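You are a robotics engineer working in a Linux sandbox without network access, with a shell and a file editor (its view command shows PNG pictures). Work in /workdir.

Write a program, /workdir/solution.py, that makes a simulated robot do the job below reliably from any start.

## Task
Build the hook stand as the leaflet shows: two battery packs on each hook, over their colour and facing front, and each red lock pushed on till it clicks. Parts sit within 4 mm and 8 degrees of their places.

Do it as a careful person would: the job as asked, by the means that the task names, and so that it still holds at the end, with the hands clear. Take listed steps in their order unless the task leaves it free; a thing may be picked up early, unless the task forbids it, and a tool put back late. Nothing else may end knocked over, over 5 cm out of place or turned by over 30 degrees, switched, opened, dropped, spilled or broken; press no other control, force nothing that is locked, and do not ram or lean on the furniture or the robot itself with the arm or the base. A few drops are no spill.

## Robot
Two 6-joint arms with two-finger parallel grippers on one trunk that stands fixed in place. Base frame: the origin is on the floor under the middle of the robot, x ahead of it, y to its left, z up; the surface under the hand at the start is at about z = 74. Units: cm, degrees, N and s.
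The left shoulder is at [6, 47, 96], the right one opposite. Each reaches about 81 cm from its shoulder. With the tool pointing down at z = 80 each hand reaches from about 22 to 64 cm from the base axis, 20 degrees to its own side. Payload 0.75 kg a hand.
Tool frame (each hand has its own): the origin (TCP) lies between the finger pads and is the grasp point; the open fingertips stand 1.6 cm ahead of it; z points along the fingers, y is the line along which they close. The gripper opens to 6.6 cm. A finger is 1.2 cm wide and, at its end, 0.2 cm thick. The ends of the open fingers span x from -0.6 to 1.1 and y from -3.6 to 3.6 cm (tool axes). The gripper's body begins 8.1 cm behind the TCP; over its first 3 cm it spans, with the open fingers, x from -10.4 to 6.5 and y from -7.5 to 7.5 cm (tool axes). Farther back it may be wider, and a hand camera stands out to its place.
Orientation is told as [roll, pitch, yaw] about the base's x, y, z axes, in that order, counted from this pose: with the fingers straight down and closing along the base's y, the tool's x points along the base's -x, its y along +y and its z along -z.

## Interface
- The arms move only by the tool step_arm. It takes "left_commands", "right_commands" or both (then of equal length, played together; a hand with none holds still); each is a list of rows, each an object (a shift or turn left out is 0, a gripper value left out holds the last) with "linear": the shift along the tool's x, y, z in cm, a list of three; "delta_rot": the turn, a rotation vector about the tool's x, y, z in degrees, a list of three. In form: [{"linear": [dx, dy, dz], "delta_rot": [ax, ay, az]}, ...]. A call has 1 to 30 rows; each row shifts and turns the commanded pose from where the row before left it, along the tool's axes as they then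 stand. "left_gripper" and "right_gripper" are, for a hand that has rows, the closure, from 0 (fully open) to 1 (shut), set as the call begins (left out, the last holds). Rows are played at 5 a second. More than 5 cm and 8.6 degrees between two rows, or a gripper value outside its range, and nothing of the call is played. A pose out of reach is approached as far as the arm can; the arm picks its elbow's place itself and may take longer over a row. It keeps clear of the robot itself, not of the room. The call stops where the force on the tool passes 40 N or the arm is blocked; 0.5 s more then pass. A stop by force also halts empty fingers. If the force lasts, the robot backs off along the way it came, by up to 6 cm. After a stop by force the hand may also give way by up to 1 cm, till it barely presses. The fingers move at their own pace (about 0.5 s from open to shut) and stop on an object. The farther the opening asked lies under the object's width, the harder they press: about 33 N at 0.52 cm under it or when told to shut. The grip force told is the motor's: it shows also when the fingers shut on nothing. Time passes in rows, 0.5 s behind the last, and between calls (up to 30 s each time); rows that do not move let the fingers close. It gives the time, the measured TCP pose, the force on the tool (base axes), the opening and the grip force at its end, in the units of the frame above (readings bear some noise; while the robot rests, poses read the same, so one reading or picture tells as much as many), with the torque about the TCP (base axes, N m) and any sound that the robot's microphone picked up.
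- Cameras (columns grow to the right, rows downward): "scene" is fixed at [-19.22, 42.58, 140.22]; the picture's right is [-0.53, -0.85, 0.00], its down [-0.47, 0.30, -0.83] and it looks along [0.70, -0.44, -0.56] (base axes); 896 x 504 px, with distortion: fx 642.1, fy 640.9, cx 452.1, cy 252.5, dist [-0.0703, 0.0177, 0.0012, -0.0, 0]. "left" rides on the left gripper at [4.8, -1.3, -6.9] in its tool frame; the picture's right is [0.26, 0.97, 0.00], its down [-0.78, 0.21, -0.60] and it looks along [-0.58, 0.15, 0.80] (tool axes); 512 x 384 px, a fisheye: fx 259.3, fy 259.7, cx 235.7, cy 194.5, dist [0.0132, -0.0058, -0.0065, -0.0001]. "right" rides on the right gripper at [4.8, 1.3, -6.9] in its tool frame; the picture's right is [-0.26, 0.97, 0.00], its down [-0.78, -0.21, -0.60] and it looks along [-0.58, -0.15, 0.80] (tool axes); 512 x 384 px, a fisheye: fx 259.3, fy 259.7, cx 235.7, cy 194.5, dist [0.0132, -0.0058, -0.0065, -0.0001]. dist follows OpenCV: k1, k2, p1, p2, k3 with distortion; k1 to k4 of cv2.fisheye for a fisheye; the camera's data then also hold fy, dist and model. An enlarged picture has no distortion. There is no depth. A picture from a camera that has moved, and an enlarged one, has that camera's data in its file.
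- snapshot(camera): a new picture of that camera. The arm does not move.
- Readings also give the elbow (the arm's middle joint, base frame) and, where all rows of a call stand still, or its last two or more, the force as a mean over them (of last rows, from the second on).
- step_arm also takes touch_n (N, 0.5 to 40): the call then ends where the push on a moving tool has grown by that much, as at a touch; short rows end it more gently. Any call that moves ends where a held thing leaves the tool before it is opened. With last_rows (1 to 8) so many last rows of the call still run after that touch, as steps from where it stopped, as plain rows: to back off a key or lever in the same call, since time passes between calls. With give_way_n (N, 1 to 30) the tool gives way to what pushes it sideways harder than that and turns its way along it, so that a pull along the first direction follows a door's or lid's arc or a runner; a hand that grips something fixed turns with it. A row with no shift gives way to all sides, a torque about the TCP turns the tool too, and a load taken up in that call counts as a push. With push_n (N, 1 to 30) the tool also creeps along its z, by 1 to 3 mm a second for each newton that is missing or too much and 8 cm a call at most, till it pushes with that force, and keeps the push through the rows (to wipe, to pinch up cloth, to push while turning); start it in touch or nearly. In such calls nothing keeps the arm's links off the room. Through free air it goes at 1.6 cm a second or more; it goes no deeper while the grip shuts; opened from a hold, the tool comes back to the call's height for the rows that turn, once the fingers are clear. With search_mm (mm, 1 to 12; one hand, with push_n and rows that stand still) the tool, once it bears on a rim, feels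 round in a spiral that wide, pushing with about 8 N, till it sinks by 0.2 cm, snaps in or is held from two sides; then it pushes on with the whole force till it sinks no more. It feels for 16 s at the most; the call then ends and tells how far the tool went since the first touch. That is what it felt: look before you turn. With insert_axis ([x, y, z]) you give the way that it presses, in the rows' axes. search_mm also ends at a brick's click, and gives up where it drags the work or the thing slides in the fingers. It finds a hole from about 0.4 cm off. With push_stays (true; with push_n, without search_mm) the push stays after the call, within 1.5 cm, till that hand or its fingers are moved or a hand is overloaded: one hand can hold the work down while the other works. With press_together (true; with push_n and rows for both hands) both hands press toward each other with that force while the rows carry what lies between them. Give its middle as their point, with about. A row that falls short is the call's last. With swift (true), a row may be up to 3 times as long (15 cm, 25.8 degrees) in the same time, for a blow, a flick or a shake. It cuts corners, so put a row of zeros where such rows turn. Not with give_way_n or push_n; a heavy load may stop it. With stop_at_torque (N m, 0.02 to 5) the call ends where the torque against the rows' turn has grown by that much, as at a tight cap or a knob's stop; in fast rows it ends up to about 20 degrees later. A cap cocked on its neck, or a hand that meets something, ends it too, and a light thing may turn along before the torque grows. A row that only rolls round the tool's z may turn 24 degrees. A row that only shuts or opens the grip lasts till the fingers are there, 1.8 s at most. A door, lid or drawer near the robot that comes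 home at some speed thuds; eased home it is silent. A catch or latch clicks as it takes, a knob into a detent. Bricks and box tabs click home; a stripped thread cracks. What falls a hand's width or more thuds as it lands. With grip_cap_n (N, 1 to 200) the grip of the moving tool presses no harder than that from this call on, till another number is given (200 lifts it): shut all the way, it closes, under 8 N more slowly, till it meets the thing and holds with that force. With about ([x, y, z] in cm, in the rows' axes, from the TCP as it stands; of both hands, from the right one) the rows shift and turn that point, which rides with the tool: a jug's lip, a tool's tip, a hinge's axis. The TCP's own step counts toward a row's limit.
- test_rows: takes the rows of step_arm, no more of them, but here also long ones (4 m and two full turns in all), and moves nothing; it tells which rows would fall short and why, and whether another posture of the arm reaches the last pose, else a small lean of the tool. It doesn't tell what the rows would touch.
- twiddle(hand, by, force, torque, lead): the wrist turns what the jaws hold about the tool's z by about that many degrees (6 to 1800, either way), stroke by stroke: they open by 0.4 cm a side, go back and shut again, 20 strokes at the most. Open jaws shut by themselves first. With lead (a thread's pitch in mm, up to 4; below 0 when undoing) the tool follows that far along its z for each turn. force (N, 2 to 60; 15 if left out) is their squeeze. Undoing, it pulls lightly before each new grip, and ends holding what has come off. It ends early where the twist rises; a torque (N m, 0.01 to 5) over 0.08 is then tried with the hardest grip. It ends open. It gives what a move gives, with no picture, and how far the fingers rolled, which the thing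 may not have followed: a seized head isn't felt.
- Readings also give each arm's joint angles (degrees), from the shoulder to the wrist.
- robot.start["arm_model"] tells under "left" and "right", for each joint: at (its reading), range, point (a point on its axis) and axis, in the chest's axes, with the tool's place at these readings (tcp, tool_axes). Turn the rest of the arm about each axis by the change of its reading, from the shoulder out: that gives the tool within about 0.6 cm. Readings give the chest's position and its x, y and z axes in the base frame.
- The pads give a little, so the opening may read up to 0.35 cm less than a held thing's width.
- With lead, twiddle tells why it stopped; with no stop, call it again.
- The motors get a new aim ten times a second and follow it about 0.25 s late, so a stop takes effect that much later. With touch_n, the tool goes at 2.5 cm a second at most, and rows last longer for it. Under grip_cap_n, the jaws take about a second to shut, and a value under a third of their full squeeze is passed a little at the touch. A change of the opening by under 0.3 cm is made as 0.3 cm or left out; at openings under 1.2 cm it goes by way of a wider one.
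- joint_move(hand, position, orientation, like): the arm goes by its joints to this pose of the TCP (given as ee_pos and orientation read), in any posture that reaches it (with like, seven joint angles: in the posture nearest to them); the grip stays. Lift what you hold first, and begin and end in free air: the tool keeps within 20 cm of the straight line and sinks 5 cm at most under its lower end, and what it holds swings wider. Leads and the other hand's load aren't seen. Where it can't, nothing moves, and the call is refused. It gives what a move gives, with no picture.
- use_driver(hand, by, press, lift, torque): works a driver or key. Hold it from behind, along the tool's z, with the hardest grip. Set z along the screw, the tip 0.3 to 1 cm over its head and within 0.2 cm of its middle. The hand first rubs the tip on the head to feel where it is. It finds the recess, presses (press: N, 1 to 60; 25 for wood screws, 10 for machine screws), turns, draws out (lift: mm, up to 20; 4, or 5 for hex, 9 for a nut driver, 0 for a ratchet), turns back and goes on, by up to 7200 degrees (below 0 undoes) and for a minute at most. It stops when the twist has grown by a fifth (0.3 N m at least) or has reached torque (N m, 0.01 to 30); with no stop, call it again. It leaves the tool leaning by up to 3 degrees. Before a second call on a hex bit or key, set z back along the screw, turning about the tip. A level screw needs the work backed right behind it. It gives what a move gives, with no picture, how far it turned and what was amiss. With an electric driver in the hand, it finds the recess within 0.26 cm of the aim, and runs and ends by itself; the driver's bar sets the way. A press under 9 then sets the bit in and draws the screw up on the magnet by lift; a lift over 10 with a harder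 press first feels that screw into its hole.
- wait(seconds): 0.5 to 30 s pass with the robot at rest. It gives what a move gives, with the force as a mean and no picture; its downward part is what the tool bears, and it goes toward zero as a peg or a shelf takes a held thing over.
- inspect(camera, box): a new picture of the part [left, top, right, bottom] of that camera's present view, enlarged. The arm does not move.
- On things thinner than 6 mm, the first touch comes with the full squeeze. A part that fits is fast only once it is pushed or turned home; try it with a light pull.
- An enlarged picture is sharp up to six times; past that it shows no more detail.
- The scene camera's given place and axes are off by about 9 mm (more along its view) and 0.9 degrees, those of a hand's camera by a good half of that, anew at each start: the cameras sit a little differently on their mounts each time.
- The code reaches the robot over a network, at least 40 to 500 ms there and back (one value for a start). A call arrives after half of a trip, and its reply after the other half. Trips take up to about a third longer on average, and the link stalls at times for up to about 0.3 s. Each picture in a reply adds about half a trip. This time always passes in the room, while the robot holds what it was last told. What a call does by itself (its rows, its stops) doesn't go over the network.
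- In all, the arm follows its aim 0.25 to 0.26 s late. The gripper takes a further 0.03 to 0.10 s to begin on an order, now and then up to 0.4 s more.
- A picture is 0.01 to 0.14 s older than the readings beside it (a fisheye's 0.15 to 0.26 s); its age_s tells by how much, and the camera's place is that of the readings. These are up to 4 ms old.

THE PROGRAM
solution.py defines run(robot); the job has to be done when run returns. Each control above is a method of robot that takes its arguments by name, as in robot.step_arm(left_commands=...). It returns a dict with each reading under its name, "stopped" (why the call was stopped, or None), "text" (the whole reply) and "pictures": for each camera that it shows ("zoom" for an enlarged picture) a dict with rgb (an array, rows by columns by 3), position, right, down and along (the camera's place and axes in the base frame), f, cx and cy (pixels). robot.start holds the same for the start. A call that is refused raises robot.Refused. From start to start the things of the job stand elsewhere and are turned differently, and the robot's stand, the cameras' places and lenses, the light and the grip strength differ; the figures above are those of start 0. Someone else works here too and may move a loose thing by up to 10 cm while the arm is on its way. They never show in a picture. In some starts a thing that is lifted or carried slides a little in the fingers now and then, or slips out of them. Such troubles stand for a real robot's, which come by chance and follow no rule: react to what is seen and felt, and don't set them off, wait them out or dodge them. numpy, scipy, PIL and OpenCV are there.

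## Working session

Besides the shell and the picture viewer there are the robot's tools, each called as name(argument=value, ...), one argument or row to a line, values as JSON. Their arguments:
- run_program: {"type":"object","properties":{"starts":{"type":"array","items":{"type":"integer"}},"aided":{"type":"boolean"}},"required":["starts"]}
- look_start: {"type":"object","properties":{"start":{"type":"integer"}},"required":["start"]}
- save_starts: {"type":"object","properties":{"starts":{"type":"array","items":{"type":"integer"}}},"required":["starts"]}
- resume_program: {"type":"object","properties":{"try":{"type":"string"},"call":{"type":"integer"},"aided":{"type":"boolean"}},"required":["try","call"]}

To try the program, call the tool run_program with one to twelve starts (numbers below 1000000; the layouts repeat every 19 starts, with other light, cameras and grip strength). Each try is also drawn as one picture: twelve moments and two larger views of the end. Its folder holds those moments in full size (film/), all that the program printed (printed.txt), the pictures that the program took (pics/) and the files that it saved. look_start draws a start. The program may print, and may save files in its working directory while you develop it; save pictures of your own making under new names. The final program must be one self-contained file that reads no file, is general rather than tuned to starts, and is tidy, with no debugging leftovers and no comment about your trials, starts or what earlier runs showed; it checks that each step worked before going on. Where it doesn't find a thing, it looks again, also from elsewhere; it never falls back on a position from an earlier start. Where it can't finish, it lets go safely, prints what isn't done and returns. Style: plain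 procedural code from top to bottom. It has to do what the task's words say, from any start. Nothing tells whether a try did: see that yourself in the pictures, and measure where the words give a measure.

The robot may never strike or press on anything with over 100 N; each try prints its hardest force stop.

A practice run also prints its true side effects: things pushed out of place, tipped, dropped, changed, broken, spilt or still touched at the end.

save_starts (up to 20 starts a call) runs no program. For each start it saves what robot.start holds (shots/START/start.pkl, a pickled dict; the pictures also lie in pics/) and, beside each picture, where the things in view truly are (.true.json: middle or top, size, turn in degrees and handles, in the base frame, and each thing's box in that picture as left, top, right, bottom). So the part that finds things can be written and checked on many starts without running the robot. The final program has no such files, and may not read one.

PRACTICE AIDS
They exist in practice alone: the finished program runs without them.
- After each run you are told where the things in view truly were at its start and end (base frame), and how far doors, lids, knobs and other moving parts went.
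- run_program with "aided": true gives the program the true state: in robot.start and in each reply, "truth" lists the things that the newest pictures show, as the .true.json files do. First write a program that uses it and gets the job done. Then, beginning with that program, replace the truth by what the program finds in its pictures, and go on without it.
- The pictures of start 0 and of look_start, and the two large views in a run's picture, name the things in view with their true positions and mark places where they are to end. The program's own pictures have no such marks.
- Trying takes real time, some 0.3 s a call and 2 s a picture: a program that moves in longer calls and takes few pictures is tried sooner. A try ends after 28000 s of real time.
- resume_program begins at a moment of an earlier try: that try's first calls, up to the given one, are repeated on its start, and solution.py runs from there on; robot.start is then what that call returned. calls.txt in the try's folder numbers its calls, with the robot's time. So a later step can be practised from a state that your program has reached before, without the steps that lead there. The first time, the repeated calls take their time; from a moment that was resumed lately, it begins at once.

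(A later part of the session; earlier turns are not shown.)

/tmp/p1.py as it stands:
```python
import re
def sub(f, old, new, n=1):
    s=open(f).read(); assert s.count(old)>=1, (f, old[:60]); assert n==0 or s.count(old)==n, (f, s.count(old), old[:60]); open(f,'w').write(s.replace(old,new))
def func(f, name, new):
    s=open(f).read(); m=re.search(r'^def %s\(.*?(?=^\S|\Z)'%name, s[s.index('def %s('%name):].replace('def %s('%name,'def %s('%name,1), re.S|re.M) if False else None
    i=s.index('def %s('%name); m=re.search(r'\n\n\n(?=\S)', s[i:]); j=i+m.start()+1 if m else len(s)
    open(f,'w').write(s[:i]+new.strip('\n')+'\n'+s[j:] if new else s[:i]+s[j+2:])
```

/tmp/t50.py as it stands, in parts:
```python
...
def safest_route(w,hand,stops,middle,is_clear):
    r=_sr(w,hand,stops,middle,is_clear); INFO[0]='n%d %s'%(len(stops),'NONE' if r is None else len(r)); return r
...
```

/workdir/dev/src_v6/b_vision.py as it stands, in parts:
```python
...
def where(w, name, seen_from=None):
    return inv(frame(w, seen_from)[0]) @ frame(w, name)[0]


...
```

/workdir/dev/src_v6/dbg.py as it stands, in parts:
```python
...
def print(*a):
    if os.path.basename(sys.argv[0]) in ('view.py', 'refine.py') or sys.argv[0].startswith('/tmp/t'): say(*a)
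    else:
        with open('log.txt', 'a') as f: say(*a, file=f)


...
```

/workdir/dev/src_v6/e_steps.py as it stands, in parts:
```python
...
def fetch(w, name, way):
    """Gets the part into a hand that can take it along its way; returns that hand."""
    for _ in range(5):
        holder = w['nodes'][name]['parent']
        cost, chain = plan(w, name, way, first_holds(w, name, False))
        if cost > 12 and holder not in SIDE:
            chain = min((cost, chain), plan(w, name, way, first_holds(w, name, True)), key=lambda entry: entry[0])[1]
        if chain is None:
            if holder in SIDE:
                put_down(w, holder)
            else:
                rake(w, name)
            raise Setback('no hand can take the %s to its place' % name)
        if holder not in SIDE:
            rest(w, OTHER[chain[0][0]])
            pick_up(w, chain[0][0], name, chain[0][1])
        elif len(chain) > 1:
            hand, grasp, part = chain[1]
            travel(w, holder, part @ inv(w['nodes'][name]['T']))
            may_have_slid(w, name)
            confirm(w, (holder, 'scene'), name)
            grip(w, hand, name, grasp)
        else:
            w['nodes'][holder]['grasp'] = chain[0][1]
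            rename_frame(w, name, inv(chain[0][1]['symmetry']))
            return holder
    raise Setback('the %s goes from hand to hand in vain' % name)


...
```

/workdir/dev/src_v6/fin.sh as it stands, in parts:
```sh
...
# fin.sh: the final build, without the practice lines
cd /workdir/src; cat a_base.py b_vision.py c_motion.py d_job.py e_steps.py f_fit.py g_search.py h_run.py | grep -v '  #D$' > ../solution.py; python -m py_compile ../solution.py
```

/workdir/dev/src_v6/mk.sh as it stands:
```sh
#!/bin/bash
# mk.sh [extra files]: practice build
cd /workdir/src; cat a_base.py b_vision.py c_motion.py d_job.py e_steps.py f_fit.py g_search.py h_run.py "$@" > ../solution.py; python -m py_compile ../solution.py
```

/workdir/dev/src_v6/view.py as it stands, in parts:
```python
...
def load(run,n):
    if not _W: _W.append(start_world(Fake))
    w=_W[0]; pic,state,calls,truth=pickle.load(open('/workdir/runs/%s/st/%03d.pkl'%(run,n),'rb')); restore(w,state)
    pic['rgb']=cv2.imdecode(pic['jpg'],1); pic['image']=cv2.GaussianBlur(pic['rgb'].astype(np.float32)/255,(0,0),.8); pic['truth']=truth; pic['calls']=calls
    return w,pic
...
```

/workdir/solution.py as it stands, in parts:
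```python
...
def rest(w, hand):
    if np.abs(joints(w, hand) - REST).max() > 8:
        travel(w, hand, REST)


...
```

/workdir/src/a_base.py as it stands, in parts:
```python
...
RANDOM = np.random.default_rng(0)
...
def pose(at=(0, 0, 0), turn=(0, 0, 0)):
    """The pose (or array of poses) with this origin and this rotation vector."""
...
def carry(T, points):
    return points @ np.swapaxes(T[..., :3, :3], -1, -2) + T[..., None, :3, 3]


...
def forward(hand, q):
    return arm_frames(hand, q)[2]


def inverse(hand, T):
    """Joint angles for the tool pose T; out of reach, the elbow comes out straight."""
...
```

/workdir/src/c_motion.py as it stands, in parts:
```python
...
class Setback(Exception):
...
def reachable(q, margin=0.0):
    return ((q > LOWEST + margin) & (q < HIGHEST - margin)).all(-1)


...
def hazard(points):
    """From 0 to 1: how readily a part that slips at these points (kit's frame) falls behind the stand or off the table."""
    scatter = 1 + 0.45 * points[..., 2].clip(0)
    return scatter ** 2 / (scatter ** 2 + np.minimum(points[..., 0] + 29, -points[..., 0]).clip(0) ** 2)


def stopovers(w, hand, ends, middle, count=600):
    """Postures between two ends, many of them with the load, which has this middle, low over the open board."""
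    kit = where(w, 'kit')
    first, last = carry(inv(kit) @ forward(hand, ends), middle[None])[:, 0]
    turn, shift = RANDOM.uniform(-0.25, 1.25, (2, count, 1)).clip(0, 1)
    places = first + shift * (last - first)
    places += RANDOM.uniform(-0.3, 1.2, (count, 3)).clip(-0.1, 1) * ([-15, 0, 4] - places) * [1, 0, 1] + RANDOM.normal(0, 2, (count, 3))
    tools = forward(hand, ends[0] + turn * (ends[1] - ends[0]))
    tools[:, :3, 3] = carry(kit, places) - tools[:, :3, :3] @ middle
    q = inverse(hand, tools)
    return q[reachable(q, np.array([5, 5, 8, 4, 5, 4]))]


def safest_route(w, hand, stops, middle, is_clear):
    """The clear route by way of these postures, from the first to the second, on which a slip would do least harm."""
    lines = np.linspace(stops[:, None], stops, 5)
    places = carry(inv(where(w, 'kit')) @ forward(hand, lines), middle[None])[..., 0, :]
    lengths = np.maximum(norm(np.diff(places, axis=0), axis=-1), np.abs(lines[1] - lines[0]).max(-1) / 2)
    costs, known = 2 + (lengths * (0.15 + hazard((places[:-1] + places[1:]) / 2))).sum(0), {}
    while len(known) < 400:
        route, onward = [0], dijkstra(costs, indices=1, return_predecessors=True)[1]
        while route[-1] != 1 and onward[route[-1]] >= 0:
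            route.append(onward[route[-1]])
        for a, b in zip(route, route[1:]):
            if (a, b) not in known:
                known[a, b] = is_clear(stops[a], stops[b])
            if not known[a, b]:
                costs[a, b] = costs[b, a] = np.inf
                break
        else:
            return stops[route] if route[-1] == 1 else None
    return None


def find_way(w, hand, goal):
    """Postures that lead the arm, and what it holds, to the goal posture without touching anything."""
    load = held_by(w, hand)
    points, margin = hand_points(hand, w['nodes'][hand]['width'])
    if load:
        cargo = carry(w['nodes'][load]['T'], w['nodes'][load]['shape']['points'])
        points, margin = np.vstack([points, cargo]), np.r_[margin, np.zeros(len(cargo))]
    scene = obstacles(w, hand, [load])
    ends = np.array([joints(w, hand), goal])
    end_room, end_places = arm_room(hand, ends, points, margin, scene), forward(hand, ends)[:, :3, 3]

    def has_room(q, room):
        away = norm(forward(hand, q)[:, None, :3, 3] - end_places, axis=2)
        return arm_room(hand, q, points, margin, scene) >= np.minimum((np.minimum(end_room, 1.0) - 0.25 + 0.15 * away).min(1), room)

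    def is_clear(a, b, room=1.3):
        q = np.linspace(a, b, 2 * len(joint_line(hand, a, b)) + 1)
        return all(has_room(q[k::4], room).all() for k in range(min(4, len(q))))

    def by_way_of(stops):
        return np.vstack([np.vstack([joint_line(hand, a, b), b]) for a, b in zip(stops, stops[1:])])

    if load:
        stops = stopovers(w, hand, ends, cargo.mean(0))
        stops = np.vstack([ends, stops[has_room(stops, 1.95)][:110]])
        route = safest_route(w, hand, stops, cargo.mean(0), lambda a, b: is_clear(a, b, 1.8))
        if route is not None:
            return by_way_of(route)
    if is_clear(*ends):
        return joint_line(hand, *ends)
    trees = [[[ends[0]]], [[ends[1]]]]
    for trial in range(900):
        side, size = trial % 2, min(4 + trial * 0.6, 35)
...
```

```bash
cd /workdir/src; python - <<'EOF'
exec(open('/tmp/p1.py').read())
f='c_motion.py'
func(f,'stopovers','''
def stopovers(w, hand, ends, middle, count=1200):
    """Postures between two ends, many of them with the load, which has this middle, low over the open board."""
    kit = where(w, 'kit')
    first, last = carry(inv(kit) @ forward(hand, ends), middle[None])[:, 0]
    turn, shift, spread = RANDOM.uniform(-0.2, 1.2, (3, count, 1)).clip(0, 1)
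    places = first + shift * (last - first)
    places += RANDOM.uniform(-0.4, 1.2, (count, 3)).clip(-0.2, 1) * ([-15, 0, 4] - places) * [1, 0, 1]
    places = carry(kit, places + RANDOM.normal(size=(count, 3)) * (1.5 + 3 * spread))
    q = ends[0] + turn * (ends[1] - ends[0]) + RANDOM.normal(size=(count, 6)) * 25 * spread
    for _ in range(6):
        tools = forward(hand, q)
        q[:, :3] = inverse(hand, pose(0.7 * (places - carry(tools, middle[None])[:, 0])) @ tools)[:, :3]
    return q[reachable(q, np.array([5, 4, 8, 4, 3, 4]))]
''')
sub(f,"stops[has_room(stops, 1.95)][:110]","stops[has_room(stops, 1.95)][:150]")
sub(f,"    costs, known = 2 + (lengths * (0.15 + hazard((places[:-1] + places[1:]) / 2))).sum(0), {}\n    while len(known) < 400:","    costs, known = 1.5 + (lengths * (0.15 + 0.008 * lengths + hazard((places[:-1] + places[1:]) / 2))).sum(0), {}\n    while len(known) < 700:")
EOF
export K=lock V=22 OMP_NUM_THREADS=1; python /tmp/t50.py 025_start{10,12,13,26,4,49} 028_start{2,14} > /tmp/a1 2>&1 & python /tmp/t50.py 025_start{52,53,55,6,94} 028_start{6,15} > /tmp/a2 2>&1; wait; cat /tmp/a1 /tmp/a2 | sed 's/  */ /g; s/\. / /g'
```

```text
26 lock 2 l old 127 66 zmax 22 xmax -13| new 128 100 zmax 22 xmax -13 [-15 -12 16.] [-13 4 15.] 3.0s n152 NONE [ 50 37 94 135 30 -3] [ 36 34 71 27 73 -154]
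4 lock 2 l old 125 87 zmax 21 xmax -13| new 149 106 zmax 38 xmax -13 [-15 -12 16.] [-13 4 15.] 3.0s n152 NONE [ 54 44 84 145 30 -3] [ 41 41 60 26 75 -148]
2 lock 2 r old 213 73 zmax 18 xmax -7| new 238 24 zmax 15 xmax -13 [-15 -12 10.] [-13 4 15.] 0.4s n152 5 [ 18 56 73 77 88 142] [ 59 48 90 -145 54 -114]
lock 37 [68.78 27.14 67.59 13.16 0.65]
53 lock 2 l old 150 91 zmax 32 xmax -13| new 169 49 zmax 24 xmax -13 [-19 -12 16.] [-13 4 15.] 0.8s n152 7 [ 53 36 104 132 51 68] [ 41 27 84 27 66 -152]
55 lock 2 l old 149 104 zmax 27 xmax -13| new 182 55 zmax 16 xmax -13 [-19 -12 16.] [-13 4 15.] 0.9s n152 6 [ 57 41 94 133 45 71] [ 44 33 74 26 68 -147]
15 lock 2 l old 112 40 zmax 25 xmax -13| new 117 35 zmax 24 xmax -13 [-15 12 24.] [-13 4 15.] 0.8s n152 5 [ 16 25 111 85 93 19] [ 51 31 73 0 76 -129]
lock 37 [72.22 26.49 67.28 10.31 0.55]
```

```bash
cd /workdir/src; python - <<'EOF'
exec(open('/tmp/p1.py').read())
f='c_motion.py'
sub(f,'''    if load:
        stops = stopovers(w, hand, ends, cargo.mean(0))
        stops = np.vstack([ends, stops[has_room(stops, 1.95)][:150]])
        route = safest_route(w, hand, stops, cargo.mean(0), lambda a, b: is_clear(a, b, 1.8))
''','''    for room in (1.8, 1.6, 1.3) if load else ():
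        stops = stopovers(w, hand, ends, cargo.mean(0))
        stops = np.vstack([ends, stops[has_room(stops, room + 0.15)][:150]])
        route = safest_route(w, hand, stops, cargo.mean(0), lambda a, b: is_clear(a, b, room))
''')
EOF
export K= V=45 OMP_NUM_THREADS=1; python /tmp/t50.py 025_start{10,12,13,26,4,49} > /tmp/a1 2>&1 & python /tmp/t50.py 025_start{52,53,55,6,94,16} > /tmp/a2 2>&1; wait; cat /tmp/a1 /tmp/a2 | sed 's/  */ /g; s/\. / /g'
```

```text
bar 6 [58.04 31.65 55.97 19.37 0.73]
hook 27 [71.5 63.23 78.22 21.02 0.34]
pack 61 [76.86 38 64.32 11.16 0.66]
lock 32 [65.19 26.61 62.1 10.07 0.67]
53 hook 1 r old 199 199 zmax 40 xmax 8| new 188 51 zmax 22 xmax 1 [ 1 -22 8.] [-3 11 20.] 0.5s n152 6 [ 32 27 123 156 25 75] [ 64 51 46 -30 34 -82]
53 lock 2 l old 150 91 zmax 32 xmax -13| new 164 58 zmax 20 xmax -13 [-19 -12 16.] [-13 4 15.] 1.0s n152 7 [ 53 36 104 132 51 68] [ 41 27 84 27 66 -152]
55 lock 2 l old 149 104 zmax 27 xmax -13| new 161 53 zmax 21 xmax -13 [-19 -12 16.] [-13 4 15.] 1.4s n152 7 [ 57 41 94 133 45 71] [ 44 33 74 26 68 -147]
94 crossbar l old 181 161 zmax 43 xmax 2| new 171 56 zmax 23 xmax -1 [-12 -10 10.] [-1 0 21.] 3.2s n152 6 [43 56 47 15 41 75] [ 43 51 68 -132 40 -130]
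94 hook 2 r old 182 112 zmax 34 xmax 2| new 185 57 zmax 23 xmax 1 [ 1 -28 8.] [-3 4 20.] 0.7s n152 6 [ 20 40 99 148 23 77] [ 52 59 33 -32 31 -88]
16 hook 1 r old 187 159 zmax 32 xmax 10| new 183 60 zmax 25 xmax 1 [ 1 -22 8.] [-3 11 20.] 0.9s n152 5 [ 18 35 106 120 23 102] [ 53 54 40 -13 32 -103]
bar 7 [60.49 37.64 58.73 18.71 0.91]
hook 25 [ 98.73 88.55 104.52 26.56 0.36]
pack 57 [76.07 39.77 61.34 10.93 0.56]
lock 29 [68.16 28.05 68.09 10.11 0.64]
```

```bash
cd /workdir; grep -n "out of reach" runs/028_start*/log.txt | cut -c1-260; grep -n -B12 -A3 "out of reach" runs/028_start15/log.txt | cut -c1-200 | head -40; python - <<'EOF'
import pickle,glob,numpy as np
np.set_printoptions(precision=1,suppress=True,linewidth=200)
for tag in ('025','028'):
    Q=[];F=[]
    for f in glob.glob('/workdir/runs/%s_start*/plays.pkl'%tag):
        for p in pickle.load(open(f,'rb')):
            Q.append(p['path'])
            if p['free'] and len(p['path'])>5: F.append((np.abs(p['after']-p['path'][-1]).max(),f[-20:-10],p['call']))
    Q=np.vstack(Q); print(tag,Q.min(0),Q.max(0),np.percentile(Q,0.5,0)); print(sorted(F)[-4:])
EOF
```

```text
runs/028_start15/log.txt:132:   [call 682 step_arm] ['right hand out of reach, approached as far as the arm can: row 5 (row 5: the arm would meet the other arm; short by 1.8 cm and 0.0 degrees)']
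runs/028_start15/log.txt:133:SETBACK the right arm stopped: right hand out of reach, approached as far as the arm can [c684 p338 1142s cpu288] [5.1, 1.93]
120-final [-0.11  0.17  0.15  0.02 -0.01  0.01] 0.99
121-== lock 1 [c644 p322 1046s cpu258]
122-plan lock 2 10.4 r pt[0,0,0] z[0,0,-1] y[1,0,0] > l pt[-0.1,0,0] z[-0.2,0,1] y[0,1,0] @[36,17,91] width 0.00 [c644 p322 1056s cpu269]
123-plan lock 2 10.2 r pt[0,0,0] z[0,0,-1] y[1,0,0] > l pt[-0.1,0,0] z[-0.2,0,1] y[0,1,0] @[36,17,91] width 1.93 [c661 p329 1079s cpu273]
124-DROP lock 2 [-14.92  -6.86  10.88] axis [ 0.29 -0.04 -0.96] [c662 p329 1084s cpu275]
125-SETBACK dropped [c665 p329 1087s cpu275] [5.1, 1.93]
126-== setback lock 2 [c665 p329 1087s cpu275]
127-search lock 2 [c669 p332 1093s cpu276]
128-   patch 0 3 1.40 [151.05   7.27 -15.12 -14.98 -12.05   5.87] 1 [c673 p335 1101s cpu279]
129-   identify lock 2 6.4 0.98 6.4 0.98 [ 32.55   7.49   1.69 -15.   -12.08   5.77]
130-found lock 2 on right at [35.87 -7.3  80.77] x [ 1.   0.1 -0.1] z [ 0.1 -0.5  0.8] ('err', array([ 0.07, -0.2 ,  0.17]), -89.0, 83) [c677 p338 1110s cpu282]
131-plan lock 2 10.3 r pt[0,0,0] z[0,0.1,-1] y[1,0,0] > l pt[-0.1,0,0] z[0,0.4,0.9] y[0,0.9,0.4] @[36,17,91] width 1.93 [c677 p338 1112s cpu284]
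132:   [call 682 step_arm] ['right hand out of reach, approached as far as the arm can: row 5 (row 5: the arm would meet the other arm; short by 1.8 cm and 0.0 degrees)']
133:SETBACK the right arm stopped: right hand out of reach, approached as far as the arm can [c684 p338 1142s cpu288] [5.1, 1.93]
134-== setback lock 2 [c684 p338 1142s cpu288]
135-search lock 2 [c691 p341 1160s cpu291]
136-   patch 0 3 1.27 [-68.86  -8.03  19.74 -15.04 -11.98   5.9 ] 1 [c695 p344 1167s cpu292]
025 [ -25.   -59.2   22.3 -171.7    9.9 -164.9] [ 96.5  67.1 158.7 162.8 106.7 172. ] [  -1.3  -25.3   34.4 -150.6   19.  -154.3]
[(np.float64(2.0185977655148406), '25_start94', 1011), (np.float64(2.1186213636476268), '25_start53', 437), (np.float64(2.235847244806031), '25_start53', 452), (np.float64(3.5760831462634357), '025_start4', 101)]
028 [ -41.9  -40.4   20.3 -169.     9.2 -165.9] [ 94.3  67.4 152.8 164.8 111.4 172.6] [ -16.3  -25.2   40.2 -149.6   17.6 -150.4]
[(np.float64(1.9204111718271832), '28_start15', 700), (np.float64(2.0924125225776606), '028_start1', 425), (np.float64(2.1246159364052346), '28_start14', 310), (np.float64(3.652850566900618), '28_start16', 595)]
```

```bash
cd /workdir; sed -n 150,270p src/f_fit.py
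```

```text
                if off[across].max() < 0.1 and off.max() < 0.25:
                    break
                go_straight(w, hand, tool_for(w, name, base, way[1]), step=0.7, pace=1.0)
        for stop in way[2:inside + 1]:
            ease(w, hand, tool_for(w, name, base, stop))
        check(w, name, eyes, 1.0)
        print('entered', misses(w, name, base, way[inside], keys).ravel())  #D
        if np.abs(misses(w, name, base, way[inside], keys)).max() < 0.45:
            return
    if is_lock:
        rename_frame(w, name, spin('z', 180))
    raise Setback('the %s does not go onto the %s' % (name, base))


def go_home(w, name, eyes, stops):
    """Eases the held part along the rest of its way."""
    hand, base, keys = w['nodes'][name]['parent'], STEPS[name][0], MOUNTING[kind_of(w, name)][0]
    for stop in stops[:-1]:
        ease(w, hand, tool_for(w, name, base, stop))
        check(w, name, eyes, 0.5)
    for _ in range(3):
        ease(w, hand, tool_for(w, name, base, stops[-1]))
        check(w, name, eyes, 0.5)
        print('placed', twist(inv(STEPS[name][1]) @ where(w, name, base)))  #D
        off = np.abs(misses(w, name, base, stops[-1], keys)).max()
        if off < 0.25 or off > 0.5 and kind_of(w, name) == 'hook':
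            break
    if off > 0.5:
        raise Setback('the %s does not go home' % name)


def back_out(w, name):
    """Draws the held part gently off its base; True if it has come clear."""
    hand = w['nodes'][name]['parent']
    outside, mouth = (where(w, STEPS[name][0]) @ way_in(w, name)[:2])[:, :3, 3]
    out = unit(outside - mouth)
    return ease(w, hand, pose(out * max((outside - where(w, name)[:3, 3]) @ out, 0)) @ where(w, hand), within=0.7)


def click(w, name):
    """Pushes a held lock on, harder and harder till it snaps, while the other hand holds the stand down.

    Returns how far the hand rose, which may have lifted the hook.
    """
    hand, base = w['nodes'][name]['parent'], STEPS[name][0]
    spots = sorted(box(-10, np.arange(-15, 16, 3), 0.6), key=lambda spot: abs(spot[1] - 0.6 * where(w, name, 'stand')[1, 3]))
    w['nodes'][hand]['grasp']['cost'] += 3
    helper, poses = fingertip_hold(w, 'stand', spots, [OTHER[hand]], hand_bodies(w, hand, where(w, hand)))
    bear_down(w, 'stand', helper, poses, (10, 20, 28))
    try:
        forces = [5] if w['snaps'] else np.arange(5, 31, 2.5)
        rise = push(w, hand, where(w, hand), where(w, base)[:3, 0], forces, 1.2, -0.2 * UP)[2]
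        relax(w, hand)
        w['nodes'][name]['clicked'] = w['snaps'] > 0 or not back_out(w, name)
    finally:
        lift_off(w, 'stand', helper, poses)
        loosen(w, 'stand', (0, 0, 0.7, 0.2, 0.2, 0))
    if not w['nodes'][name]['clicked']:
        raise Setback('the %s does not click' % name)
    return rise


def tamp(w, name):
    """Presses a bar or a hook that has stuck on its way down into its seat."""
    spots = [(0, 0, 0.28)] if kind_of(w, name) == 'hook' else box(0, (0, 7.4, -7.4), 3.1)
    for hand in SIDE:
        rest(w, hand)
    hand, poses = fingertip_hold(w, name, spots, list(SIDE))
    bear_down(w, name, hand, poses, (4, 8, 12, 15))
    lift_off(w, name, hand, poses)
    seat(w, name, np.inf)
    loosen(w, name, (0, 0, 0, 0, 0, 0.3))
    confirm(w, (hand, 'scene'), name)
    print('tamped', name, twist(inv(STEPS[name][1]) @ where(w, name, STEPS[name][0])))  #D
    rest(w, hand)
    if not is_done(w, name):
        raise Setback('the %s does not go home' % name)


def mount(w, name):
    """Takes a part to its place on its base, by sight and by touch, and checks that it stays there."""
    base, kind, way = STEPS[name][0], kind_of(w, name), way_in(w, name)
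    keys, _, inside, _, play_there = MOUNTING[kind]
    on_base, rise = w['nodes'][name]['parent'] == base, 0
    if on_base:
        hand, grasp = grasp_in_place(w, name, where(w, base) @ way[-2:])
        rest(w, OTHER[hand])
        grip(w, hand, name, grasp)
    else:
        hand = fetch(w, name, where(w, base) @ way)
        rest(w, OTHER[hand])
        travel(w, hand, tool_for(w, name, base, way[0] @ inv(way[1]) @ way[0]))
        if kind == 'pack' and w['nodes'][name].get('either way round'):
            check_front(w, name)
    seat(w, base)
    eyes = watch(w, name)
    w['snaps'], w['nodes'][name]['clicked'] = 0, False
    try:
        check(w, name, eyes, 1.0)
        if not on_base:
            enter(w, name, eyes)
        go_home(w, name, eyes, way[-2:] if on_base else way[inside + 1:])
        if kind == 'lock':
            rise = click(w, name)
    except Setback:
        stays = kind in ('bar', 'hook') and is_engaged(w, name)
        if still_holds(w, hand) and (stays or not back_out(w, name)):
            let_go(w, hand, name, base)
        raise
    relax(w, hand)
    let_go(w, hand, name, base)
    loosen(w, name, play_there, keys[0] if kind == 'pack' else (0, 0, 0))
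    seat(w, name, np.inf if kind == 'lock' else 0.3)
    loosen(w, base, (0, 0, 0, 0, 0, max(rise, 0)))
    support = look(w, (hand, 'scene') if kind == 'lock' else eyes, name, base) or 0
    print('final', twist(inv(STEPS[name][1]) @ where(w, name, base)), '%.2f' % support)  #D
    if support < 0.6 or not is_done(w, name):
        raise Setback('the %s does not sit right' % name)
    if rise > 0.3:
        tamp(w, base)
```

```bash
cd /workdir/src; python - <<'EOF'
exec(open('/tmp/p1.py').read())
sub('e_steps.py','''            hand, grasp, part = chain[1]
''','''            hand, grasp, part = chain[1]
            rest(w, hand)
''')
EOF
./mk.sh dbg.py; cat /tmp/ends.py; cat > /tmp/chk.py <<'EOF'
# chk.py RUN: judges each try of a run from the true end state in its report
import sys,re,glob,os
for d in sorted(glob.glob('/workdir/runs/%s_start*'%sys.argv[1])): print(d, os.listdir(d)[:12]); break
EOF
python /tmp/chk.py 026
```

```text
import sys,glob,os
from PIL import Image, ImageDraw
import numpy as np
run=sys.argv[1]; starts=sys.argv[2:]
W=Image.new('RGB',(4*400,((len(starts)+3)//4)*330))
for k,s in enumerate(starts):
    f=sorted(glob.glob('/workdir/runs/%s_start%s/film/*.png'%(run,s)))[-1]
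    im=Image.open(f).convert('RGB'); a=np.asarray(im).astype(float)
    m=(a[...,2]>1.35*a[...,1])&(a[...,0]>1.1*a[...,1])&(a[...,2]>50)
    y,x=np.nonzero(m); cx,cy=np.median(x),np.median(y); r=im.width/896*70
    c=im.crop((int(cx-r*1.15),int(cy-r*.95),int(cx+r*0.85),int(cy+r*.7))).resize((400,330),Image.LANCZOS)
    ImageDraw.Draw(c).text((4,4),s,fill=(255,255,0))
    W.paste(c,((k%4)*400,(k//4)*330))
W.save('/tmp/ends.png'); print(im.size)
/workdir/runs/026_start190 ['film', 'calls.txt', 'solution.py', 'printed.txt', 'pics', 'film.png']
```

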